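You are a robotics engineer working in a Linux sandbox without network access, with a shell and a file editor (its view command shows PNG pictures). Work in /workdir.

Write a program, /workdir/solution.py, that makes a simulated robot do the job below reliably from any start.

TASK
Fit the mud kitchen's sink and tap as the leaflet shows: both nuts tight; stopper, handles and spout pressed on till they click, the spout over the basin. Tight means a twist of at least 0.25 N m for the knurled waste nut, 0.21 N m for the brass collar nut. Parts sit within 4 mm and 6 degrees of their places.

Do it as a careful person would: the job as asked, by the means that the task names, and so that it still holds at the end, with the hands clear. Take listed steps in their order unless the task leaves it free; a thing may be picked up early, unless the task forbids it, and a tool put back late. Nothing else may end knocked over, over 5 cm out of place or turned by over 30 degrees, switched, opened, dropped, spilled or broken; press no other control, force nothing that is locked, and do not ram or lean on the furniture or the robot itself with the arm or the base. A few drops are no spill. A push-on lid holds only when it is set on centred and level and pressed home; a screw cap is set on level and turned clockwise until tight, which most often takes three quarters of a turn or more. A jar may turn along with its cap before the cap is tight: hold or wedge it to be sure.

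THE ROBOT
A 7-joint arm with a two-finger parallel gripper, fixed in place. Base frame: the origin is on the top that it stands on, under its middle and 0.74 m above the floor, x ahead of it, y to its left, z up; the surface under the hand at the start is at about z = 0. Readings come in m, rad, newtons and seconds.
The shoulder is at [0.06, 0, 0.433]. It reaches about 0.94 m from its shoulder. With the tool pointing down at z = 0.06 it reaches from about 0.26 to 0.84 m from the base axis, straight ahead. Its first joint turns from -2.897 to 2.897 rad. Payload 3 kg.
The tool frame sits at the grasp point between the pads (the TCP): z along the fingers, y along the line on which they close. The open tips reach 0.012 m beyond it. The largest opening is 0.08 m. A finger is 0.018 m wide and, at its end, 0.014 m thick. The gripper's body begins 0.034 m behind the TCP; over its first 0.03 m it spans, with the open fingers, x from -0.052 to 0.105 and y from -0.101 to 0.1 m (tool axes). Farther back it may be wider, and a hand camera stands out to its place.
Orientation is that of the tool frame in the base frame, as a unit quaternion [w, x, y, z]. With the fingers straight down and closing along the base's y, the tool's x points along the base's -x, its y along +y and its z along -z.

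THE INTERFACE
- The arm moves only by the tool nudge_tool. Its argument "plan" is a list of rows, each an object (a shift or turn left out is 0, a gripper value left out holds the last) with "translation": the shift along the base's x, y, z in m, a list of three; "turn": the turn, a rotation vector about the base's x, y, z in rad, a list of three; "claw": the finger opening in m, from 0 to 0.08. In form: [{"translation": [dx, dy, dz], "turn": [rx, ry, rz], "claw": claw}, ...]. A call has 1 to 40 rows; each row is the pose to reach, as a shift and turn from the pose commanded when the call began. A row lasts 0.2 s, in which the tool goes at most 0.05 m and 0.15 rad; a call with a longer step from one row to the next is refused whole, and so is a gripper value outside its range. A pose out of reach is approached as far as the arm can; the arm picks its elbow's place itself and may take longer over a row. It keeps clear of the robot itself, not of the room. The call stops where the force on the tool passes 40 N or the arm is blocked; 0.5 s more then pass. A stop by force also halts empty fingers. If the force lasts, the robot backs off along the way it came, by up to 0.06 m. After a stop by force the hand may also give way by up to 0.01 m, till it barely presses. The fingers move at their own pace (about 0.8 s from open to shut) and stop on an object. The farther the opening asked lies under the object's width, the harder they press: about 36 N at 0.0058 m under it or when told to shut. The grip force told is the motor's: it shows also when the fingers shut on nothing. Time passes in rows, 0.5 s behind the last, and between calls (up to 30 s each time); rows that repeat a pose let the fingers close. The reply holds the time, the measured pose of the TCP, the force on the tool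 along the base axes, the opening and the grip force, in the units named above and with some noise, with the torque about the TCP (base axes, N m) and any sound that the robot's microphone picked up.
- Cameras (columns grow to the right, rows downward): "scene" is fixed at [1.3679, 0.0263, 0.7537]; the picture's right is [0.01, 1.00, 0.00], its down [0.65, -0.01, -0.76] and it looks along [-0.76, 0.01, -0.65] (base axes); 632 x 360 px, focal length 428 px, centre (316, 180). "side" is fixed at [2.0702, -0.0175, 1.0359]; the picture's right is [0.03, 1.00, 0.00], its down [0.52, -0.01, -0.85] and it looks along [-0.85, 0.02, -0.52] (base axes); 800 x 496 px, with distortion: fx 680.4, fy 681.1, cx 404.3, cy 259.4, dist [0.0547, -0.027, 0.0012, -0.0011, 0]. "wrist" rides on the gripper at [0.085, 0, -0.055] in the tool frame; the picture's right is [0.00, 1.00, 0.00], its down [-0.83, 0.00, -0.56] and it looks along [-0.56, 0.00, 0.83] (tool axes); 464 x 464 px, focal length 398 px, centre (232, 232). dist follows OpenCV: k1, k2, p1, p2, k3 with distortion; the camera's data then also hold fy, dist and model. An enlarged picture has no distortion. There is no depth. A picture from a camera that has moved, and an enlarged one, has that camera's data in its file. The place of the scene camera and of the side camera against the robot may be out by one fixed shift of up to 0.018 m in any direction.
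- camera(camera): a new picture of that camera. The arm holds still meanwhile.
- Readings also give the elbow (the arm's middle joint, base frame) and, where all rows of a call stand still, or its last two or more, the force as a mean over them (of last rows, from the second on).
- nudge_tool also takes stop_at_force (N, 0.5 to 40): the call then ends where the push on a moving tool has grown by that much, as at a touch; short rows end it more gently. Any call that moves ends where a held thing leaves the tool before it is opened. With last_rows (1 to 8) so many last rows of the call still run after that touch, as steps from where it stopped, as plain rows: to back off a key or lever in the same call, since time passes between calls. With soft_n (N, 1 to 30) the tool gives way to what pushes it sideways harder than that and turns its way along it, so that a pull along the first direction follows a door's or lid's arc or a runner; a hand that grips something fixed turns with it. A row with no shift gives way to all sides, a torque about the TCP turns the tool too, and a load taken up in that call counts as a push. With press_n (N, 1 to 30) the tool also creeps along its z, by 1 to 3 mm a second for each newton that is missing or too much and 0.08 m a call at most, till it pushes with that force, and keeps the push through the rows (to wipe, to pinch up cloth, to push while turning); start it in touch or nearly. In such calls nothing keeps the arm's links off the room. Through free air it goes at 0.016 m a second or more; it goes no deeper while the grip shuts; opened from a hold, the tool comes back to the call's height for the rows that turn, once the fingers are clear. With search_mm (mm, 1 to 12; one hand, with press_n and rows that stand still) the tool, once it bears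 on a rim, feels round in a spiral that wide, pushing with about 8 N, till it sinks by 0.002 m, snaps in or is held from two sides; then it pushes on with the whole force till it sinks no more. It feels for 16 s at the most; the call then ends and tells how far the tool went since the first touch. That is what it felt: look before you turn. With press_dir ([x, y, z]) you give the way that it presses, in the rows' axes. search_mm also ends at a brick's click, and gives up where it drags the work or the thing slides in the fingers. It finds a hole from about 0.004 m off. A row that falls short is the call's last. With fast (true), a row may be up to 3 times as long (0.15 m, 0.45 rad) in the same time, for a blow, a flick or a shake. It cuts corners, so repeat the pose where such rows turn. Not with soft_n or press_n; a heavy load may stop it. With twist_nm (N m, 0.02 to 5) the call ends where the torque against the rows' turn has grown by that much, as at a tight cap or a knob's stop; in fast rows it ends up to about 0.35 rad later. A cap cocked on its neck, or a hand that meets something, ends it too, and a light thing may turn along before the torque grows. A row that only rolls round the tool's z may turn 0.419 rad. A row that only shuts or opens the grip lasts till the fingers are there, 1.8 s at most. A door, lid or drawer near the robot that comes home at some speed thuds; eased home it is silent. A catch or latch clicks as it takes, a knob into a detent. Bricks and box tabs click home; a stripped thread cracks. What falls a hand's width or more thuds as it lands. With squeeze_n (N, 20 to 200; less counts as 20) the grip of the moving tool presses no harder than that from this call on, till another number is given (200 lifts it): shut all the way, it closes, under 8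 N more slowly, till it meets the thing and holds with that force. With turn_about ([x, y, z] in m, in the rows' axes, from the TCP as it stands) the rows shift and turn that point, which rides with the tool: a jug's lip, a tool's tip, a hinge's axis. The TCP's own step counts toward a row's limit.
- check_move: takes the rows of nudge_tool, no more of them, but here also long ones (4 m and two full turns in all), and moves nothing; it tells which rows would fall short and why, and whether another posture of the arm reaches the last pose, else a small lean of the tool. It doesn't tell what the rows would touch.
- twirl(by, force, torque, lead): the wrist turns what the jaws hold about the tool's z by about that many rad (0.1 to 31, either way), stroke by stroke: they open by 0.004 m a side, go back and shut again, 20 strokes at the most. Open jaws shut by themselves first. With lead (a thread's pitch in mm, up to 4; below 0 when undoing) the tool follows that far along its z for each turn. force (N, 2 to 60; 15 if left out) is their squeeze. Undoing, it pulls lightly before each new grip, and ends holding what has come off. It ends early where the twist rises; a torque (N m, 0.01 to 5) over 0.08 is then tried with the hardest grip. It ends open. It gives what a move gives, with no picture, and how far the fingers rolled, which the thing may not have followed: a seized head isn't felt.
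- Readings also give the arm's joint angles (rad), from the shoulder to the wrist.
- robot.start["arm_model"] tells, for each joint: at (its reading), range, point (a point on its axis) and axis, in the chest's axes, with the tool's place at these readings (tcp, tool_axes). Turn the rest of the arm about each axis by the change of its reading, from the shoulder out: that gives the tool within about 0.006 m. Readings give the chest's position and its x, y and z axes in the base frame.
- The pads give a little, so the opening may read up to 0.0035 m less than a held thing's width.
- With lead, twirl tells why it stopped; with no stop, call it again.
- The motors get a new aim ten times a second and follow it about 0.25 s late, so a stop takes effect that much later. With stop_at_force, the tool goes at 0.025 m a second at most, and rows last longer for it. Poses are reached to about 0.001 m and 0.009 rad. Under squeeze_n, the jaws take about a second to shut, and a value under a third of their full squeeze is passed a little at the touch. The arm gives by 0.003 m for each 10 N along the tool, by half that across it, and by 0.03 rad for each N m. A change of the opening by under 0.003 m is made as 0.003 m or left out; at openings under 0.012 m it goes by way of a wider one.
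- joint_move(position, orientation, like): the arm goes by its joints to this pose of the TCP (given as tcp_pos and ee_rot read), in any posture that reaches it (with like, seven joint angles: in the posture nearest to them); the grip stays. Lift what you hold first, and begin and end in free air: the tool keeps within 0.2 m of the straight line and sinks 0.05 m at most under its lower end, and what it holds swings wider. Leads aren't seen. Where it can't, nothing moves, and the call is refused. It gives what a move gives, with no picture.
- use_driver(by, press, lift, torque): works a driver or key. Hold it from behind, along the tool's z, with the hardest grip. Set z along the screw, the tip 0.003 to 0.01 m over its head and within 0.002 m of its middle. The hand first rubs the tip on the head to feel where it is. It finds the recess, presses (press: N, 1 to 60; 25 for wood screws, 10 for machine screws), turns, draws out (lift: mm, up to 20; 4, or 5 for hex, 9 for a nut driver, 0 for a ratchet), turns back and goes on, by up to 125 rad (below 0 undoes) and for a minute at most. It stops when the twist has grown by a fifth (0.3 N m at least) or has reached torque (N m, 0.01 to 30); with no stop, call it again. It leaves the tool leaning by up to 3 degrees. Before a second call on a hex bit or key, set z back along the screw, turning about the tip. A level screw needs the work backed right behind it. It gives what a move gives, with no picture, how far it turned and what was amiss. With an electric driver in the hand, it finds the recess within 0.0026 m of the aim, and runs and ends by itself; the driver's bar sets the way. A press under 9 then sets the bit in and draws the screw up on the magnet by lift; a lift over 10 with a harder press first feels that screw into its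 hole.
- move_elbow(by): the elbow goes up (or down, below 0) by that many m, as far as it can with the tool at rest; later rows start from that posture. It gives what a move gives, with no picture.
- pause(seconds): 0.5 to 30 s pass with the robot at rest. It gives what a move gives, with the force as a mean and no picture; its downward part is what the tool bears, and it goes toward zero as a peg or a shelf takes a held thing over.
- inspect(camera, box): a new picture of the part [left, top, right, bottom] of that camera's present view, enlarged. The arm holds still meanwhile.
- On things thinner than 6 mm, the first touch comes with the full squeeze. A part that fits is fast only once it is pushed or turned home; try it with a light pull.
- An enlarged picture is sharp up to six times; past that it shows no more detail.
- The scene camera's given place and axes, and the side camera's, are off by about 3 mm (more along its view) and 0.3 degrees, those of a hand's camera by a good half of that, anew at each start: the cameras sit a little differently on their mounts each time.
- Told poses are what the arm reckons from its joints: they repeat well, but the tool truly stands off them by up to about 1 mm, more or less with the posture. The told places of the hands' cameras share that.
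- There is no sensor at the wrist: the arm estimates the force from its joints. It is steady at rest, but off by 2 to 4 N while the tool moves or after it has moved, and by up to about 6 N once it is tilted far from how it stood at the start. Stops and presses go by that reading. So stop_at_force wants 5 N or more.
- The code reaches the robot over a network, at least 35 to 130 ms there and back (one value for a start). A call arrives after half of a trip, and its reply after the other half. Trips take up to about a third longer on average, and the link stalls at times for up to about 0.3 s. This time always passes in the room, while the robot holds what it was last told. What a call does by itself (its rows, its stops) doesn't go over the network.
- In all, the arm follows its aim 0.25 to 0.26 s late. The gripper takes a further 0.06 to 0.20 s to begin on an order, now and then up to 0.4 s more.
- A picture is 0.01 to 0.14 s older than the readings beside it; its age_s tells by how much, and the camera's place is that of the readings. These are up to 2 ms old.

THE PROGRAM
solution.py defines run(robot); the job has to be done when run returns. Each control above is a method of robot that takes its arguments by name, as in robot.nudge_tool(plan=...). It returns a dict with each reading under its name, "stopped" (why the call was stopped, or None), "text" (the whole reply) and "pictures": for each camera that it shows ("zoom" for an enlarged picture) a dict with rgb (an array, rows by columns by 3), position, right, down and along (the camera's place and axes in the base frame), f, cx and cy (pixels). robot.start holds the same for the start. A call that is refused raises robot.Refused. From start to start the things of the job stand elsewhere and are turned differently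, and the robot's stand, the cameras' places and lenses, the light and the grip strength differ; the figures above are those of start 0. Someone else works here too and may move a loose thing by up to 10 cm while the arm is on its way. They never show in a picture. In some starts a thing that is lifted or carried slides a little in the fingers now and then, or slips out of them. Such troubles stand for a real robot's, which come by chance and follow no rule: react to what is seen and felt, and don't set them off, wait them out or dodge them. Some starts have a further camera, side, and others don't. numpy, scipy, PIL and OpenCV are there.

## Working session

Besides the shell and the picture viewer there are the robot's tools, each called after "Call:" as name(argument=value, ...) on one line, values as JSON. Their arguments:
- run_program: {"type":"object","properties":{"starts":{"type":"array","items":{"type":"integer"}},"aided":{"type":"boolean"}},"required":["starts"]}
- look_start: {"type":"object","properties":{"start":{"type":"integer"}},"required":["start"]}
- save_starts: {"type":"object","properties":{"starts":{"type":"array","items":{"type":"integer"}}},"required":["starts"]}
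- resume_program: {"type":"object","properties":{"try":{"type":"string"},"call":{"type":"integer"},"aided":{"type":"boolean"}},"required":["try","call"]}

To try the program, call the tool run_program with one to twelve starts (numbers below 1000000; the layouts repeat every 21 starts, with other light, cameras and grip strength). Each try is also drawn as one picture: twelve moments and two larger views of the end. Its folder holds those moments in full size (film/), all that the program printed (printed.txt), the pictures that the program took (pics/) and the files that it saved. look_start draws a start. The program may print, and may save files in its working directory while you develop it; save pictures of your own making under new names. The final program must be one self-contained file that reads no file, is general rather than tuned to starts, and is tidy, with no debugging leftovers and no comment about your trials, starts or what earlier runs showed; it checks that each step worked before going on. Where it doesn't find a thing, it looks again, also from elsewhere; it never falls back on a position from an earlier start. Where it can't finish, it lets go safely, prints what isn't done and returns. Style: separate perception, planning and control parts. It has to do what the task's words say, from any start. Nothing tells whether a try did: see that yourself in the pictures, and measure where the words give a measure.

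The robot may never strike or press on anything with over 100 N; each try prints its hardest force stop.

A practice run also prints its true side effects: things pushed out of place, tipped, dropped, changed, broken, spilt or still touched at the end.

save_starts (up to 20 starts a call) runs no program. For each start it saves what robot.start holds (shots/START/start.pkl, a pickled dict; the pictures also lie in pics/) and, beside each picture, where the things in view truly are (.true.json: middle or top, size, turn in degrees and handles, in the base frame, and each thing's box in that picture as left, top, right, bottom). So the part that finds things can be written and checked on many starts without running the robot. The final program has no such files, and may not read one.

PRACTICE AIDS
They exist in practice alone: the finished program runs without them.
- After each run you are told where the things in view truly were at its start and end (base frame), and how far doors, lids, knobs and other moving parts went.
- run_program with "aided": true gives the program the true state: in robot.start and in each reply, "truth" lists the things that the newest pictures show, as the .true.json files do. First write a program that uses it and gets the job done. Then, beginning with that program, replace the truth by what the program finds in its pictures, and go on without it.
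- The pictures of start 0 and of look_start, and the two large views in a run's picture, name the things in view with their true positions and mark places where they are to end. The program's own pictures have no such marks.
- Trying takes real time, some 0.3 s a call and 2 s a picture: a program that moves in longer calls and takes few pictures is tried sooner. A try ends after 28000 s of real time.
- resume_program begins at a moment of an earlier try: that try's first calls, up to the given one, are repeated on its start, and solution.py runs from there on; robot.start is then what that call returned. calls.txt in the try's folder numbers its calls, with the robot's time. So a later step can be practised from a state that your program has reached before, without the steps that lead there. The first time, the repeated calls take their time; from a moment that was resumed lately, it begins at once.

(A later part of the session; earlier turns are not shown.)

```bash
cd /workdir && ls . src dev runs | head -120 && wc -l src/*.py
```

```text
.:
dev
m_scene0.png
m_scene1.png
pics
runs
shots
solution.py
src
start0
tools_show.py
v.png
v0.png

dev:
W0.npy
W6.npy
build.sh
c6.npy
dbg.py
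e1.py
e10.py
e11.py
e2.py
e3.py
e4.py
e5.py
e6.py
e7.py
e8.py
e9.py
ed.py
ev.sh
gasket.pkl
harness.py
hold.pkl
kin1.py
last.sh
lib0.py
lib1.py
m1.py
m10.py
m11.py
m2.py
m3.py
m4.py
m5.py
m6.py
m7.py
m8.py
m9.py
mk.sh
mk6.sh
mont.py
mount0.npy
mount6.npy
n1.py
n10.py
n11.py
n2.py
n3.py
n4.py
n5.py
n6.py
n7.py
n8.py
n9.py
notes.pkl
ov.py
p1.py
p2.py
p3.py
p4.py
p5.py
p6.py
p7.py
plan_all.py
prog.py
q1.py
q10.py
q11.py
q12.py
q13.py
q14.py
q15.py
q16.py
q17.py
q18.py
q19.py
q2.py
q20.py
q21.py
q22.py
q23.py
q24.py
q25.py
q26.py
q27.py
q28.py
q29.py
q3.py
q30.py
q31.py
q32.py
q33.py
q34.py
q35.py
q36.py
q37.py
q38.py
q39.py
q4.py
q5.py
q6.py
q7.py
q8.py
q9.py
r1.py
r2.py
rp.py
   250 src/a_geometry.py
   172 src/b_world.py
   242 src/c_perception.py
   351 src/d_finders.py
   453 src/e_planning.py
   176 src/g_control.py
   466 src/h_job.py
  2110 total
```

```bash
cd /workdir && cat src/g_control.py src/h_job.py
```

```text
# ======================================================================================
# Control
# ======================================================================================

ARM_GIVE = 0.3 * MM       # along the tool, for each newton
CREEP = 0.7 * MM          # a step so short that a rigid contact gives no jolt
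PRESS_STROKE = 6 * MM
DOWNWARDS = [0, 0, -1]


class Hand:
    """The robot's controls, in poses. `aim` is the pose that was last commanded."""

    def __init__(self, robot):
        self.robot = robot
        self.reading = robot.start
        self.aim = self.tool
        picture = robot.start["pictures"]["wrist"]
        axes = Rotation.from_matrix(np.c_[picture["right"], picture["down"], picture["along"]])
        self.mount = inv(self.tool) @ pose(picture["position"], axes.as_rotvec())
        self.clicks = 0

    @property
    def tool(self):
        return tool_pose(self.reading)

    @property
    def joints(self):
        return np.array(self.reading["joint angles"])

    @property
    def opening(self):
        return self.reading["gripper_width"]

    @property
    def push(self):
        """The force that the tool bears on with, along the fingers."""
        return -self.tool[:3, 2] @ self.reading["wrist_force"]

    def call(self, control, **arguments):
        try:
            self.reading = getattr(self.robot, control)(**arguments)
        except self.robot.Refused as refusal:
            raise Trouble(f"{control} was refused: {refusal}") from None
        self.clicks += any(sound in str(self.reading.get("heard", "")) for sound in ("snap", "click"))
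        return self.reading["stopped"]

    def look(self):
        self.call("pause", seconds=0.5)
        return View(self.robot.camera(camera="wrist")["pictures"]["wrist"], self.tool, self.opening, self.mount)

    def rows(self, tools, claw=None):
        grip = {} if claw is None else {"claw": float(claw)}
        return [{"translation": (place(tool) - place(self.aim)).tolist(),
                 "turn": turn_between(self.aim, tool).tolist(), **grip} for tool in tools]

    def run(self, tools, claw=None, **options):
        """Runs through the poses, one row each. Returns why it was stopped, if it was."""
        tools = list(tools)
        while tools:
            count = 1
            while count < min(40, len(tools)) and norm(turn_between(self.aim, tools[count])) < 2.6:
                count += 1
            stopped = self.call("nudge_tool", plan=self.rows(tools[:count], claw), **options)
            self.aim, tools = tools[count - 1], tools[count:]
            if stopped or "out of reach" in self.reading["text"]:
                self.aim = self.tool
                return stopped or "out of reach"
        return None

    def line(self, goal, step, claw=None, **options):
        """Goes straight to the goal, by at most that step in each row."""
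        count = max(norm(place(goal) - place(self.aim)) / step, norm(turn_between(self.aim, goal)) / 0.08)
        shares = np.linspace(0, 1, 2 + int(count))[1:]
        return self.run([blend(self.aim, goal, share) for share in shares], claw, **options)

    def glide(self, goal, step=0.015, claw=None):
        """A straight move through air that is known to be free."""
        stopped = self.line(goal, step, claw)
        if stopped:
            raise Trouble(f"a move was stopped: {stopped}")

    def follow(self, tools, gaps, claw=None):
        """Follows a planned route, the more slowly the nearer it passes things."""
        steps = np.clip(0.008 + 0.45 * gaps, 0.01, 0.04)
        rows, last = [], self.aim
        for tool, ahead, step in zip(tools, tools[1:], steps):
            if norm(place(ahead) - place(last)) > step or norm(turn_between(last, ahead)) > 3.2 * step:
                rows.append(tool)
                last = tool
        stopped = self.run(rows + list(tools[-1:]), claw)
        if stopped:
            raise Trouble(f"a move was stopped: {stopped}")

    def swing(self, goal, joints):
        """Goes by the joints to the goal, into the given posture. Returns False if the robot declines."""
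        x, y, z, w = Rotation.from_matrix(goal[:3, :3]).as_quat().tolist()
        try:
            stopped = self.call("joint_move", position=place(goal).tolist(), orientation=[w, x, y, z],
                                like=joints.tolist())
        except Trouble:
            return False
        self.aim = self.tool if stopped else goal
        if stopped:
            raise Trouble(f"a move was stopped: {stopped}")
        return True

    def lower(self, goal, step, force):
        """Goes down step by step until the tool is at the goal, taking out the arm's sideways
        error on the way. Returns False if it meets that force first."""
        for _ in range(40):
            way = place(goal) - place(self.tool)
            if way[2] > -0.7 * MM:
                return True
            change = np.r_[0.6 * way[:2], max(way[2], -step), 0.6 * turn_between(self.tool, goal)]
            if self.line(moved(self.aim, pose(place(self.aim)), change), 0.004, stop_at_force=force):
                return False
            if self.push > force + 2:
                return False
        return False

    def sink(self, depth, force, step=0.004):
        """Goes straight down by the depth, or until the force grows by that much."""
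        return self.line(shifted(self.aim, -depth * UP), step, stop_at_force=force)

    def rise(self, height):
        self.glide(shifted(self.aim, height * UP), 0.008)

    def fingers(self, opening):
        if abs(opening - self.opening) > MM or opening == 0:
            self.run([self.aim] * 4, opening)

    def press(self, force):
        """Creeps on along the fingers until it meets that force, and lets up again."""
        self.line(self.aim @ pose((ARM_GIVE * force + PRESS_STROKE) * UP), CREEP,
                  stop_at_force=max(5.0, float(force - self.push)))

    def bear(self, force):
        """Keeps up a light push along the fingers."""
        self.ease()
        self.run([self.aim] * 8, press_n=force)
        self.aim = self.tool

    def wriggle(self):
        """Keeps the push but stirs the tool, so that a part slips past an edge that it has caught on."""
        middle = shifted(self.aim, ARM_GIVE / 2 * np.multiply(self.reading["wrist_force"], (1, 1, 0)))
        stirs = [(*1.5 * MM * heading(angle), 0, 0, 0.03 * np.sin(1.5 * angle))
                 for angle in np.linspace(0, 4 * np.pi, 24)]
        self.run([moved(middle, pose(place(middle)), stir) for stir in stirs] + [middle])

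    def feel_in(self, force, width):
        """Bears down on a rim and feels round, within that many mm, for the place where the part sinks."""
        self.run([self.aim] * 4, press_n=force, search_mm=width, press_dir=DOWNWARDS)
        self.aim = self.tool

    def yield_to_force(self):
        """Moves with whatever presses on the tool."""
        for _ in range(4):
            force = np.array(self.reading["wrist_force"])
            if norm(force) > 10:
                self.run([shifted(self.aim, 0.4 * ARM_GIVE * force)] * 2)

    def ease(self):
        """Takes back the push along the fingers, so that they can open without a jolt."""
        for _ in range(4):
            if self.push > 6:
                self.run([self.aim @ pose(-0.8 * ARM_GIVE * (self.push - 2) * UP)] * 2)
        self.aim = self.tool

    def twirl(self, turn, torque, lead):
        """Turns a nut down its thread. Returns why it was stopped, if it was."""
        stopped = self.call("twirl", by=turn, force=15, torque=torque, lead=float(lead))
        self.aim = self.tool
        return stopped


# ======================================================================================
# The job
# ======================================================================================

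ATTEMPTS = 16
TRIES_PER_GRIP = 2
TOUCH = 7                 # the growth of the force that counts as a touch
SNAG = 15                 # and as being caught
ROOM = 0.04               # the clearance at which the fingers and the elbow may move freely
FEELING_PUSH = 10         # with which a part that has missed its seat feels for it
RAKING_PUSH = 8
THREAD_LEAD = 1.5         # mm
THREAD_PUSH = 10
TWIRLS = (3, 25, 25, 25, 25, 25, 25)
HAND_ROOM = 4.5 * MM      # left between the turning hand and the basin's rim
PRESSES = (16, 24, 30, 34)
TIGHT_FIT = 28            # the most that the gasket is pushed with
# Where along the gasket, the hand's yaw, the opening, and from which height to which (mm).
GASKET_PUSHES = ((0, np.pi / 2, 0.034, 135, 120.3), (0.032, 0, 0.004, 124, 112), (-0.032, 0, 0.004, 119, 112))
# How far a part may be off its expected pose at the first look before a grip, and at the second.
ON_TABLE = (0.006, 0.006, 0, 0, 0, 0.08), (0.002, 0.002, 0, 0, 0, 0.02)
ON_SEAT = (0.0012, 0.0012, 0.003, 0.03, 0.03, 0.1), (0.0005, 0.0005, 0.001, 0.01, 0.01, 0.02)
SURVEY_SPOTS = ((-0.08, -0.33), (-0.2, 0.0), (-0.06, 0.3))
SPARE_SPOTS = ((0.05, -0.35), (-0.22, -0.45), (-0.2, 0.3), (0.05, 0.35), (-0.1, 0.5))


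class Fitter:
    def __init__(self, robot):
        self.hand, self.planner, self.scene = Hand(robot), Planner(robot.start), Scene()
        self.held = None          # the name of the part in the fingers
        self.grip = None          # the tool's pose in that part's frame
        self.first_grip = None    # what that was when the part was taken
        self.tries = 0            # how often the part has been brought to its seat in this grip

    # ---- moving and looking ----

    def travel(self, goal, opening=None):
        """Goes to the goal by a free way. The fingers narrow at once, and widen where there is room."""
        hand, planner = self.hand, self.planner
        hand.aim, solids = hand.tool, self.scene.solids(self.held)
        if opening is not None and opening < hand.opening:
            hand.fingers(opening)
        load = carry(inv(self.grip), SHAPES[self.held].skin()) if self.held else NO_LOAD
        skin = hand_skin(hand.opening, load if opening is None else hand_skin(opening))
        postures, gaps = planner.route(hand.aim, hand.joints, goal, skin, solids)
        tools = planner.arm.forward(postures)[0]
        tools[-1] = goal
        roomy = np.flatnonzero(gaps >= ROOM)
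        if not planner.is_followed(postures, solids):
            for index in hops(postures):
                if not hand.swing(tools[index], postures[index]):
                    hand.glide(tools[index])
        elif len(roomy):
            first, last = roomy[0] if opening is not None else 0, roomy[-1] + 1
            hand.follow(tools[:first], gaps)
            hand.follow(tools[first:last], gaps[first:], opening)
            if abs(hand.joints[2] - postures[last - 1, 2]) > 0.25:      # the elbow has drifted aside
                hand.swing(hand.aim, postures[last - 1])
            hand.follow(tools[last:], gaps[last:])
        else:
            hand.follow(tools, gaps)
        if opening is not None:
            hand.fingers(opening)

    def view(self, target, distance, bearing=None, slant=0.0):
        self.travel(self.planner.viewpoint(self.hand.aim, self.hand.mount, target, distance, self.scene.solids(),
                                           self.scene.screens(), bearing, slant), 0.08)
        return self.hand.look()

    def views(self, targets, *viewpoint):
        """Pictures of those of the targets that can be looked at."""
        for target in targets:
            try:
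                yield self.view(target, *viewpoint)
            except Trouble as trouble:
                print(f"a view is left out: {trouble}")

    def survey(self):
        """Finds the worktop, the leaflet and the parts, and calibrates the camera on the way."""
        scene, hand = self.scene, self.hand
        sweep = [radius * heading(np.radians(angle)) for radius in (0.52, 0.68)
                 for angle in (30, 0, -35, 60, -65, 95, -95)]
        worktop = next((frame for frame in map(find_worktop, self.views(sweep, 0.58)) if frame is not None), None)
        if worktop is None:
            raise Trouble("the worktop is not to be seen")
        scene.set_worktop(worktop)

        overview = list(self.views([spot(worktop, *at) for at in SURVEY_SPOTS], 0.56))
        leaflet, support = find_leaflet(overview, worktop)
        note("leaflet", support, leaflet)
        if support < 0.5:
            overview += self.views([spot(worktop, -0.25, y) for y in (-0.25, 0.25)], 0.62)
            leaflet, support = find_leaflet(overview, worktop)
        scene.others["leaflet"] = LEAFLET.solids_at(leaflet)
        scene.others["unexplored"] = [box((-2000, 2000), (-2000, 2000), (0, 135))]

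        middle = spot(worktop, -0.07, 0, DECK * MM)
        around = [self.view(middle, 0.27, yaw_of(worktop) + k * np.pi / 2, 0.55) for k in range(4)]
        worktop, hand.mount = calibrate(around + overview, worktop, hand.mount)
        note("calibrated", worktop, hand.mount)
        scene.set_worktop(worktop)

        missing = [name for name in PARTS if not scene.find_handed_out(name, overview)]
        for view in self.views([spot(worktop, *at) for at in SPARE_SPOTS if missing], 0.45):
            missing = [name for name in missing if not scene.find_handed_out(name, [view])]
            if not missing:
                break
        del scene.others["unexplored"]

    def search(self, name):
        """Looks for a part afresh: on its seat or in the basin if it was last there, then round
        where it was, then all over the table."""
        scene = self.scene
        scene.lose(name)
        near = [scene.last_seen[name] * (1, 1, 0)] if name in scene.last_seen else []
        if near and apart(near[0], place(scene.seat(name))) < 0.04 and self.inspect(name):
            return
        if near and apart(near[0], place(scene.worktop)) < 0.1 and self.look_into_basin(name):
            return
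        examined = []
        for view in self.views(near + [spot(scene.worktop, *at) for at in SURVEY_SPOTS + SPARE_SPOTS], 0.45):
            if name == "gasket":      # the board may have been moved, with the spout on it
                scene.find_handed_out("spout", [view])
            for lead in scene.leads(name, view)[:3]:
                if all(apart(lead, other) > 0.025 for other in examined):
                    examined.append(lead)
                    if self.examine(name, lead):
                        return
        raise Trouble(f"the {name} is not to be seen")

    def examine(self, name, target):
        """Looks at a place from three sides, to see whether the part lies there and how."""
        distance, outward = 0.18 + 1.7 * SHAPES[name].ball[1], self.planner.arm.azimuth(target)
        views = []
        for turn in (-2, 0, 2):
            views += self.views([target], distance, outward + turn, 0.5)
        return len(views) > 1 and self.scene.find_stray(name, target, views)

    def look_into_basin(self, name):
        """Steel on steel shows only by its edges."""
< truncated lines 319-329 >
...----

    def take(self, name, planners):
        """Closes the fingers on a part, wherever it is by then, in the first grip that one of the
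        planners finds. Returns which of them it was."""
        scene, hand, part = self.scene, self.hand, PARTS[name]
        for _ in range(4):
            plans = ((planner, planner(hand.aim, scene, name)) for planner in planners)
            planner, grip = next((plan for plan in plans if plan[1] is not None), (None, None))
            if grip is None:
                self.rake(name)
                raise Trouble(f"the {name} could not be gripped where it lay")
            far, near = ON_SEAT if scene.is_set_on(name) else ON_TABLE
            planned = scene.parts[name] @ grip
            try:
                self.travel(planned @ pose(-APPROACH * UP), part.opening * MM)
            except Trouble:
                self.planner.shunned.append(planned)
                raise
            if not scene.is_still_there(name, hand.look(), far):
                scene.lose(name)
                raise Trouble(f"the {name} is no longer where it was")
            tool = scene.parts[name] @ grip
            if norm(place(tool) - place(planned)) > 0.004:
                continue
            hand.glide(tool @ pose(-0.04 * UP), 0.01)
            stopped = hand.line(tool, 0.005, stop_at_force=TOUCH + 3)
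            if stopped or not scene.is_still_there(name, hand.look(), near):
                self.planner.shunned.append(tool)
                hand.glide(tool @ pose(-APPROACH * UP), 0.008)
                continue
            if apart(place(scene.parts[name] @ grip), place(hand.tool)) > 1.2 * MM:
                hand.aim = hand.tool
                hand.glide(scene.parts[name] @ grip, 0.004)
            hand.fingers(part.width * MM if name == "seal" else 0)
            self.held, self.tries = name, 0
            self.grip = self.first_grip = settled(name, inv(scene.parts[name]) @ hand.tool)
            self.check_hold()
            return planner
        scene.lose(name)
        raise Trouble(f"the fingers do not get at the {name}")

    def rake(self, name):
        """Drags a loose part into the open with the fingertips."""
        scene, hand = self.scene, self.hand
        tools = None if scene.is_set_on(name) else self.planner.rake(hand.aim, scene, name)
        if tools:
            way = place(tools[1]) - place(tools[0])
            self.travel(shifted(tools[0], LIFT * UP), 0.004)
            hand.sink(LIFT + 3 * MM, TOUCH, 0.003)
            hand.line(shifted(hand.aim, way), 0.003, press_n=RAKING_PUSH, press_dir=DOWNWARDS)
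            hand.aim = hand.tool
            hand.rise(LIFT)
            scene.parts[name] = shifted(scene.parts[name], way)
        scene.lose(name)

    def check_hold(self, view=None):
        """Empty fingers shut. They are not shut on the soft seal, so that it has to be seen."""
        name, frame = self.held, self.hand.tool @ inv(self.grip)
        self.scene.parts[name] = frame
        if self.hand.opening < 2 * MM or name == "seal" and view and colour_share(SHAPES[name], frame, view) < 0.25:
            self.held = None
            self.scene.lose(name)
            raise Trouble(f"the {name} is not in the fingers")

    def measure_hold(self):
        """Sees how the part sits in the fingers."""
        name, view = self.held, self.hand.look()
        self.check_hold(view)
        if not self.scene.confirm_held(name, view, self.first_grip):
            raise Trouble(f"the {name} is not seen in the fingers")
        self.grip = inv(self.scene.parts[name]) @ view.tool

    def release(self, name):
        """Opens the fingers, if they hold the part, and draws them back."""
        hand = self.hand
        if self.held:
            hand.ease()
            self.held, self.scene.parts[name] = None, hand.tool @ inv(self.grip)
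            opening = min(PARTS[name].opening * MM, hand.opening + 0.03)
            if hand.opening < opening:
                sag = (opening - hand.opening) / 2 * abs(hand.aim[2, 1])
                hand.run([shifted(hand.aim, sag * UP)] * 4, opening)
            away = UP if name == "basin" else -hand.aim[:3, 2]
            if hand.line(shifted(hand.aim, 0.05 * away), 0.005, stop_at_force=SNAG):
                raise Trouble(f"the fingers are caught at the {name}")

    def set_down(self):
        """Sets the held part on a free spot of the table, as nearly upright as the grip allows."""
        name, hand = self.held, self.hand
        tool = self.planner.rest(hand.aim, self.scene, name, self.grip)
        if tool is None:
            raise Trouble(f"there is no room to set the {name} down")
        self.travel(shifted(tool, LIFT * UP))
        self.check_hold()
        self.set_down_here(LIFT + MM)

    def set_down_here(self, depth=0.4):
        name, hand = self.held, self.hand
        hand.sink(depth, TOUCH, 0.003)
        note("set down", name, unrest(name, hand.tool @ inv(self.grip)), tilt_of(hand.tool), hand.tool @ inv(self.grip) @ (0, 0, 0, 1))
        self.release(name)
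        self.scene.lose(name)

    def height(self, grip=None):
        """Of the held part's foot over the table, in mm."""
        return (inv(self.scene.worktop) @ self.hand.tool @ inv(self.grip if grip is None else grip))[2, 3] / MM

    def set_on(self, name):
        """Carries the held part over its seat, lines it up and lowers it until it rests."""
        scene, hand, part = self.scene, self.hand, PARTS[name]
        seat = self.planner.seat(hand.aim, scene, name, self.grip) if self.tries < TRIES_PER_GRIP else None
        if seat is None:
            self.set_down()
            raise Trouble(f"the {name} cannot be brought to its seat in this grip")
        self.tries += 1

        def tool_at(height):
            return shifted(seat, (height - part.set_on) * MM * UP) @ self.grip

        self.travel(tool_at(part.over + HOVER / MM))
        self.measure_hold()
        if self.planner.best_seat(hand.aim, scene, name, self.grip, [seat], -2 * MM) is None:
            raise Trouble(f"the {name} has moved in the fingers")
        if hand.lower(tool_at(part.entry + 1.5), ((part.over - part.entry) * MM + HOVER) / 4.4, TOUCH):
            depth = (self.height() - part.set_on + (0 if name == "seal" else 7)) * MM
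            if name == "basin":     # the outer finger has to stay above the deck
                depth = carry(hand.tool, hand_skin(hand.opening))[:, 2].min() - (DECK + 3) * MM
            depth = min(depth, headroom(hand.tool, scene.solids(name)) + MM)
            hand.sink(depth, TOUCH, np.clip(depth / 4, CREEP, 0.004))
        if self.height() > part.set_on + 3 and part.feeling:
            hand.feel_in(FEELING_PUSH, part.feeling)
        scene.parts[name] = hand.tool @ inv(self.grip)
        note("set on", name, self.height(), place(inv(seat) @ scene.parts[name]) / MM)
        if self.height() > part.set_on + 3 or max(self.height(), self.height(self.first_grip)) < part.seat[2] - 3:
            raise Trouble(f"the {name} does not go onto its seat")

    # ---- fixing ----

    def hold_upright(self, name):
        """Holds a part that is set on with the tool on its axis."""
        if not (self.held and is_upright(name, self.grip)):
            self.release(name)
            self.take(name, [self.planner.grip_to_fix])
            if abs(self.hand.opening / MM - PARTS[name].width) > 4:
                self.release(name)
                self.scene.lose(name)
                raise Trouble(f"the {name} is not as wide in the fingers as it should be")
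            self.hand.aim = self.hand.tool
            self.hand.line(self.true_to_seat(name, self.height()), 0.001, stop_at_force=SNAG)

    def true_to_seat(self, name, height):
        """The tool's pose that has the held part on the axis of its seat, at that height."""
        seat, period = self.scene.seat(name, height), SHAPES[name].period
        turn = yaw_of(inv(seat) @ self.hand.tool @ inv(self.grip))
        return seat @ level((0, 0, 0), turn - wrap(turn, period) if period else turn) @ self.grip

    def screw(self, name):
        """The hand follows the nut down its thread only as far as it has room."""
        part, hand = PARTS[name], self.hand
        self.hold_upright(name)
        if self.height() > part.seat[2] + 3.5:
            hand.press(part.preload)
            hand.bear(THREAD_PUSH)
        for turn in TWIRLS:
            room = headroom(hand.tool, self.scene.solids(name)) - HAND_ROOM
            if room < 0 and hand.opening / MM > part.width + 4:
                hand.rise(-room)
            stopped = hand.twirl(turn, part.torque, np.clip(room / MM * 2 * np.pi / turn, 0.05, THREAD_LEAD))
            if stopped:
                break
        note("screwed", name, self.height(), stopped)
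        self.release(name)
        if "torque asked" not in str(stopped):
            raise Trouble(f"the {name} is not tight")

    def click(self, name):
        self.hold_upright(name)
        for force in PRESSES:
            self.hand.press(force)
            if self.hand.clicks:
                break
        note("clicked", name, self.height(), force, self.hand.clicks)
        self.release(name)
        if not self.hand.clicks:
            raise Trouble(f"the {name} has not clicked")

    def flatten(self, name):
        """The gasket is a tight fit. It is guided past the stems' shoulders by its middle and
        then pushed down with the fingertips: astride the post, and last on either side of it."""
        scene, hand = self.scene, self.hand
        if self.held or scene.offset(name)[1] > 0.022:
            self.hold_upright(name)
            lowest = GASKET_PUSHES[0][-1] - self.grip[2, 3] / MM
            goal = self.true_to_seat(name, max(114, lowest))
            for _ in range(3):
                if hand.lower(goal, 0.002, TIGHT_FIT) or self.height() < 116:
                    break
                hand.wriggle()
            note("pushed", self.height())
            try:
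                self.measure_hold()
            finally:                  # it would jam if it were pulled off again
                self.release(name)
            if scene.offset(name)[1] > 0.024 or scene.offset(name)[2] > 0.08:
                raise Trouble("the gasket sticks on the stems")
        for along, yaw, opening, start, end in GASKET_PUSHES:
            tools = [scene.seat(name, 175) @ hand_down((along, 0, 0), yaw + turn) for turn in (0, np.pi)]
            above = self.planner.nearest(hand.aim, tools, hand_skin(opening), scene.solids(name))
            self.travel(above, opening)
            hand.sink((175 - start) * MM, TOUCH, 0.005)
            hand.lower(shifted(above, (end - 175) * MM * UP), 0.003, TIGHT_FIT)
            note("flatten", hand.tool[2, 3], hand.push)
            hand.glide(above, 0.012)
        scene.parts[name] = scene.seat(name)

    def centre(self, name):
        """Lets the basin drop in. If it lies on top of the drain, pushes it over from inside."""
        scene, hand = self.scene, self.hand
        if self.held:
            return self.release(name)
        way = place(scene.seat(name)) - place(scene.parts[name])
        frame = level(place(scene.worktop), np.arctan2(way[1], way[0]))
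        tools = [frame @ hand_down((0.045, 0, 0.135), yaw) for yaw in (0, np.pi)]
        above = self.planner.nearest(hand.aim, tools, hand_skin(0.004), scene.solids())
        self.travel(above, 0.004)
        hand.sink(0.021, TOUCH)
        hand.line(shifted(hand.aim, 0.024 * frame[:3, 0]), 0.002, stop_at_force=12)
        hand.glide(above, 0.006)

    # ---- the steps ----

    def inspect(self, name):
        """Looks whether a part is on its seat, and how it sits there."""
        part, scene = PARTS[name], self.scene
        seat = scene.seat(name, (part.seat[2] + part.set_on) / 2)
        distance = 0.3 if name in ("basin", "gasket", "bridge", "spout") else 0.2
        outward = self.planner.arm.azimuth(place(seat))
        from_the_side = outward + wrap(yaw_of(seat) + np.pi / 2 - outward, np.pi) if name == "spout" else None
        view = self.view(spot(seat, z=SHAPES[name].top / 2), distance, from_the_side, 0.6)
        scene.parts[name] = seat
        rise = ((part.set_on - part.seat[2]) / 2 + 3) * MM
        if not scene.confirm(name, [view], (0.003, 0.003, 0.004, 0.05, 0.05, 0.05), (0.003, 0.003, rise, 0, 0, 0)):
            scene.lose(name)
            return False
        note("inspect", name, scene.offset(name))
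        return True

    def attempt(self, name):
        """Fits the part. One that has fallen over or lies awkwardly is only set down properly.
        Returns whether the part is home."""
        scene, planner = self.scene, self.planner
        if name not in scene.parts:
            self.search(name)
        if not self.held and not scene.is_set_on(name):
            purpose = self.take(name, [planner.grip_to_set_on, planner.grip_to_set_down])
            self.hand.rise(LIFT)
            self.hand.clicks = 0
            if purpose == planner.grip_to_set_down:
                self.set_down()
                return False
            self.measure_hold()
        if self.held:
            self.set_on(name)
        getattr(self, PARTS[name].fixing)(name)
        return self.inspect(name) and scene.is_home(name)

    def install(self, name):
        troubled = False
        for _ in range(ATTEMPTS):
            try:
                if troubled:
                    self.recover()
                troubled = False
                if self.attempt(name):
                    return
            except Trouble as trouble:
                print(f"{trouble}; trying again")
                troubled = self.held is not None or not troubled
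        raise Trouble(f"the {name} could not be fitted")

    def recover(self):
        """Lifts the hand clear. A part that sits badly in the fingers is set down."""
        self.hand.yield_to_force()
        self.hand.line(shifted(self.hand.aim, 0.04 * UP), 0.005, stop_at_force=TIGHT_FIT)
        if self.held:
            try:
                self.measure_hold()
            except Trouble as trouble:
                print(trouble)
                if self.held:
                    self.set_down()

    def give_up(self):
        """Leaves the hand empty and clear of the work. A held part is set down on the table or,
        failing that, on whatever is under it."""
        for step in (self.recover, self.set_down, self.set_down_here):
            try:
                if self.held or step == self.recover:
                    step()
            except Trouble as trouble:
                print(trouble)


def run(robot):
    fitter, to_do = Fitter(robot), list(PARTS)
    try:
        fitter.survey()
        while to_do:
            fitter.install(to_do[0])
            print(f"the {to_do.pop(0)} is fitted")
    except Trouble as trouble:
        print(f"{trouble}; not done: {', '.join(to_do)}")
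        fitter.give_up()
```

```bash
cd /workdir && cat src/b_world.py; sed -n 135,160p src/h_job.py
```

```text
STEM_PITCH = 58
HOLES = (-STEM_PITCH, 0, STEM_PITCH)


def nut_shape(radius, bore, height, colour):
    """A knurled ring whose rims are chamfered."""
    solids = [drum(radius - 0.3, (1, height - 0.8), bore + 0.2), drum(radius - 1, (0, height), bore + 1.2)]
    rims = ((radius - 0.8, height), (radius, height - 0.8), (bore + 1, height), (bore, height - 1), (radius - 0.2, 1))
    return Shape(solids, [circle(r, z) for r, z in rims], colour, height * MM, reversible=True)


def plate_solids(zs, bores, inset=0.0):
    """The gasket or the bridge: a bar with a hole for each of the three stems."""
    spans = ((inset - 22, 29), (-29, 29), (-29, 22 - inset))
    return [box(xs, (inset - 19, 19 - inset), zs, bore + inset).at(pose((x * MM, 0, 0)))
            for x, xs, bore in zip(HOLES, spans, bores)]


def gasket_shape():
    """Of its rounded edges only the outline shows."""
    bores, heights = (7, 9.9, 7), (1.1, 3.9)
    edges = [frame_edges((-78.9, 78.9), (-17.9, 17.9), z, tube=1.1) for z in heights]
    edges += [circle(bore + 1.1, z, (x, 0), tube=1.1) for x, bore in zip(HOLES, bores) for z in heights]
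    return Shape(plate_solids(heights, bores) + plate_solids((0, 5), bores, 0.9), edges, "black", 0.005, np.pi, True)


def bridge_shape():
    """Its holes are chamfered."""
    bores = (6.7, 9.7, 6.7)
    edges = [frame_edges((-80, 80), (-19, 19), z) for z in (0, 20)]
    edges += [circle(r, z, (x, 0)) for x, bore in zip(HOLES, bores) for r, z in ((bore + 1.1, 20), (bore, 18.9))]
    return Shape(plate_solids((0, 20), np.add(bores, 0.55)), edges, "steel", 0.02, np.pi, True)


def handle_shape(colour):
    """A hub with a cross of four arms, whose edges are rounded."""
    corners = [(y, z) for y in (-3.5, 3.5) for z in (17, 22.5)]
    arm = [((11, *corner), (20, *corner)) for corner in corners]
    arm += [((20, *corners[i]), (20, *corners[j])) for i, j in ((0, 1), (1, 3), (3, 2), (2, 0))]
    edges = [line(*carry(level((0, 0, 0), k * np.pi / 2), np.array(ends)), tube=2, pitch=1.5)
             for k in range(4) for ends in arm]
    solids = [drum(10.8, (0, 11)), drum(9.5, (11, 24)), drum(8.7, (24, 26)),
              box((-21.3, 21.3), (-4.8, 4.8), (15.7, 23.9)), box((-4.8, 4.8), (-21.3, 21.3), (15.7, 23.9))]
    return Shape(solids, edges + [circle(11, 1), circle(9, 26)], colour, 0.024, np.pi / 2)


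def spout_shape():
    """The origin is under the socket and the nozzle lies along +x."""
    bend = np.linspace(0, np.pi / 2, 5)
    path = ([(0, 0, 31)] + [(37 - 37 * np.cos(a), 0, 70.5 + 37 * np.sin(a)) for a in bend]
            + [(67 + 18 * np.sin(a), 0, 89.5 + 18 * np.cos(a)) for a in bend] + [(85, 0, 73)])
    solids = [drum(11.7, (0, 19)), drum(8.5, (19, 31)), drum(9, (60, 72), at=(85, 0))]
    edges = [line(*path, tube=8), line((0, 0, 1), (0, 0, 18), tube=12, pitch=1.5),
             line((85, 0, 61), (85, 0, 71), tube=9.3, pitch=1.5), circle(12, 0), circle(12, 19.3),
             circle(9, 28.5), circle(9.3, 60, (85, 0)), circle(9.3, 72, (85, 0))]
    return Shape(solids + [rod(7.6, a, b) for a, b in zip(path, path[1:])], edges, "steel", 0.112, 2 * np.pi)


SHAPES = {
    "basin": Shape([drum(90.7, (59, 60.5), 80), drum(80, (45, 59), 77), drum(76.5, (30, 45), 73.5),
                    drum(73, (15, 30), 70), drum(69, (2.5, 15), 66), drum(65, (0, 2.5), 13.5)],
                   [circle(91, 60.2), circle(79.5, 60), circle(13.3, 2)], "steel", 0.06),
    "seal": Shape([drum(24, (1, 3), 13.2), drum(23.1, (0, 4), 14.1)],
                  [circle(r, z, tube=1.1) for r in (22.9, 14.3) for z in (1.1, 2.9)], "red", 0.004, reversible=True),
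    "waste nut": nut_shape(23, 12.3, 18, "steel"),
    "stopper": Shape([drum(8.5, (0, 7)), drum(16.6, (7, 11.8)), drum(7.4, (11.8, 26)), drum(5.6, (26, 29))],
                     [circle(17, 7.3), circle(16.8, 12), circle(5.9, 29),
                      line((0, 0, 13), (0, 0, 26), tube=7.7, pitch=1.5)], "black", 0.012),
    "gasket": gasket_shape(),
    "bridge": bridge_shape(),
    "collar nut": nut_shape(16, 9.25, 13, "brass"),
    "red handle": handle_shape("red"),
    "blue handle": handle_shape("blue"),
    "spout": spout_shape(),
}

# Between the fingers, which close along its y, the seal is oval.
SQUEEZED_SEAL = Shape(SHAPES["seal"].solids, [rows * (1, 0.94, 1, 1, 1, 1, 1) for rows in SHAPES["seal"].edges],
                      "red", 0.004)

# The seal is handed out on a wooden rest, the gasket and the spout on a wooden board.
REST_HEIGHT = {"seal": 0.0154, "gasket": 0.020, "spout": 0.0104}
SEAL_REST = [drum(50, (0, 8)), drum(30, (8, 16))]
BOARD = [box((-105, 105), (-50, 50), (0, 10))] + [box((x - 4, x + 4), (-7, 48), (10, 20)) for x in (-10, 50)]
SPOUT_ON_BOARD = pose((-0.081, -0.028, REST_HEIGHT["spout"]), (0, 0.03, 0))
BOARD_WITH_SPOUT = Shape(
    BOARD + SHAPES["spout"].solids_at(SPOUT_ON_BOARD),
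    [frame_edges((-105, 105), (-50, 50), 10)] + SHAPES["spout"].edges_at(SPOUT_ON_BOARD),
    "no table", 0.01, 2 * np.pi)

# The leaflet leans back from its front edge, which lies along y; it faces +x.
LEAFLET_TOP = (-153, 265)
LEAFLET = Shape(
    [box((-193, 0), (-210, 210), (0, 6))]
    + [box((-193 + 30 * k / 8, LEAFLET_TOP[0] * k / 8 - 6), (-210, 210), (33 * k, 33 * k + 33)) for k in range(8)],
    [line((0, -210, 0), (0, 210, 0), (LEAFLET_TOP[0], 210, LEAFLET_TOP[1]),
          (LEAFLET_TOP[0], -210, LEAFLET_TOP[1]), (0, -210, 0))], period=2 * np.pi)


# The worktop's frame: the origin is on the table under the drain, x points to the front
# and y to the side of the blue dot.
DECK = 94
STEM_LINE = -136
DOTS = {"red": -100, "blue": 100}
DOT_RADIUS = 7.8
DECK_X, DECK_Y = (-174, 106), (-160, 160)
STEMS = (-STEM_PITCH, STEM_PITCH)

WORKTOP = Shape(
    [box(DECK_X, DECK_Y, (76, DECK), bore=81.5), box(DECK_X, DECK_Y, (0, 76), bore=100),
     drum(26, (0, 35.5)), drum(12, (35.5, 51)), drum(8, (DECK, 116), at=(STEM_LINE, 0)),
     drum(9, (116, 135), at=(STEM_LINE, 0)), drum(6, (135, 151), at=(STEM_LINE, 0))]
    + [drum(r, zs, at=(STEM_LINE, y)) for y in STEMS for r, zs in ((6, (DECK, 124)), (4, (124, 134)))]
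    + [drum(DOT_RADIUS, (DECK, DECK + 0.1), at=(STEM_LINE, y)) for y in DOTS.values()],
    [circle(DOT_RADIUS, DECK, (STEM_LINE, y)) for y in DOTS.values()]
    + [line((STEM_LINE, y, 98), (STEM_LINE, y, 121), tube=6) for y in STEMS]
    + [line((STEM_LINE, y, 125), (STEM_LINE, y, 133), tube=4, pitch=1) for y in STEMS]
    + [line((STEM_LINE, 0, 137), (STEM_LINE, 0, 150), tube=6, pitch=1)]
    + [circle(81.5, DECK), circle(26, 35.5), circle(8.7, 51), frame_edges(DECK_X, DECK_Y, DECK)])


@dataclass
class Part:
    """Where a part belongs and how it is held, in mm. Heights are those of its foot."""
    seat: tuple               # its place at the end, in the worktop's frame
    over: float               # the top of what it goes over or into
    entry: float              # where the close fit begins
    set_on: float             # how far down it goes without force
    grip: float               # the TCP's height above its foot
    opening: float            # of the fingers before they shut on it
    width: float              # that the fingers read when they hold it
    fixing: str = "release"
    turn: float = 0.0         # of its seat against the worktop
    torque: float = 0.0       # N m, with a margin over what counts as tight
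    preload: float = 10.0     # the push that brings a nut down to its thread
    feeling: float = 3.0      # how widely it may be felt into its seat
    cant: float = 0.0         # it goes in tipped away from the fingers by this angle


PARTS = {
    "basin": Part((0, 0, 36), DECK, 63, 59, 46.5, 45, 4.5, "centre", feeling=0, cant=0.1),
    "seal": Part((0, 0, 38.5), 51, 51, 50, 13, 65, 43.4, feeling=0),
    "waste nut": Part((0, 0, 43), 51, 52, 51, 21, 62, 44, "screw", torque=0.35, preload=26),
    "stopper": Part((0, 0, 54), 61, 61, 55.5, 27, 48, 14.5, "click"),
    "gasket": Part((STEM_LINE, 0, DECK), 151, 135, 132, 6, 56, 37, "flatten", np.pi / 2, feeling=0),
    "bridge": Part((STEM_LINE, 0, 99), 151, 135, 99, 23, 60, 37.5, turn=np.pi / 2),
    "collar nut": Part((STEM_LINE, 0, 119), 151, 135, 128, 14, 50, 30.5, "screw", torque=0.3),
    "red handle": Part((STEM_LINE, STEMS[0], 122), 134, 134, 123.5, 20, 60, 32, "click"),
    "blue handle": Part((STEM_LINE, STEMS[1], 122), 134, 134, 123.5, 20, 60, 32, "click"),
    "spout": Part((STEM_LINE, 0, 134.5), 151, 151, 136, 83, 50, 15, "click", feeling=5),
}

PLATES = ("gasket", "bridge")

TABLE = box((-2000, 2000), (-2000, 2000), (-50, 0))
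ROBOT_STAND = [box((-210, 149), (-130, 221), (66, 103)), drum(85, (0, 520), at=(60, 0)),
               drum(38, (0, 1200), at=(-170, 170))]

# The hand, in the tool's frame: body, counterweight, camera with its arm, flange with its lug, cable.
HAND = [box((-19, 19), (-102, 102), (-106, -34)), box((-52, -19), (-16, 16), (-82, -46)),
        box((75, 111), (-18, 18), (-85, -49)), box((19, 75), (-12, 12), (-100, -70)),
        drum(47, (-150, -106)), box((-33, 33), (-103, -30), (-150, -106)), box((-15, 15), (45, 107), (-128, -85))]


def finger_solids(opening):
    """The two fingers in the tool's frame."""
    half = opening / MM / 2
    return [box((-wide, wide), (side * (half + inner), side * (half + outer)), zs) for side in (-1, 1)
            for wide, inner, outer, zs in ((9.5, 0, 14.5, (-7, 12)), (10, 3, 20, (-22, -7)),
                                           (10.5, 3, 25.5, (-35, -22)))]
        distance, outward = 0.18 + 1.7 * SHAPES[name].ball[1], self.planner.arm.azimuth(target)
        views = []
        for turn in (-2, 0, 2):
            views += self.views([target], distance, outward + turn, 0.5)
        return len(views) > 1 and self.scene.find_stray(name, target, views)

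    def look_into_basin(self, name):
        """Steel on steel shows only by its edges."""
        scene = self.scene
        if name != "waste nut":
            return False
        floor = scene.seat("seal")
        view = self.view(place(floor), 0.25)
        scene.parts[name] = floor
        if not scene.confirm(name, [view], (0.004, 0.004, 0.002, 0.1, 0.1, 0), (0.045, 0.045, 0, 0, 0, 0)):
            del scene.parts[name]
        return name in scene.parts

    # ---- taking, carrying and letting go ----

    def take(self, name, planners):
        """Closes the fingers on a part, wherever it is by then, in the first grip that one of the
        planners finds. Returns which of them it was."""
        scene, hand, part = self.scene, self.hand, PARTS[name]
        for _ in range(4):
            plans = ((planner, planner(hand.aim, scene, name)) for planner in planners)
```

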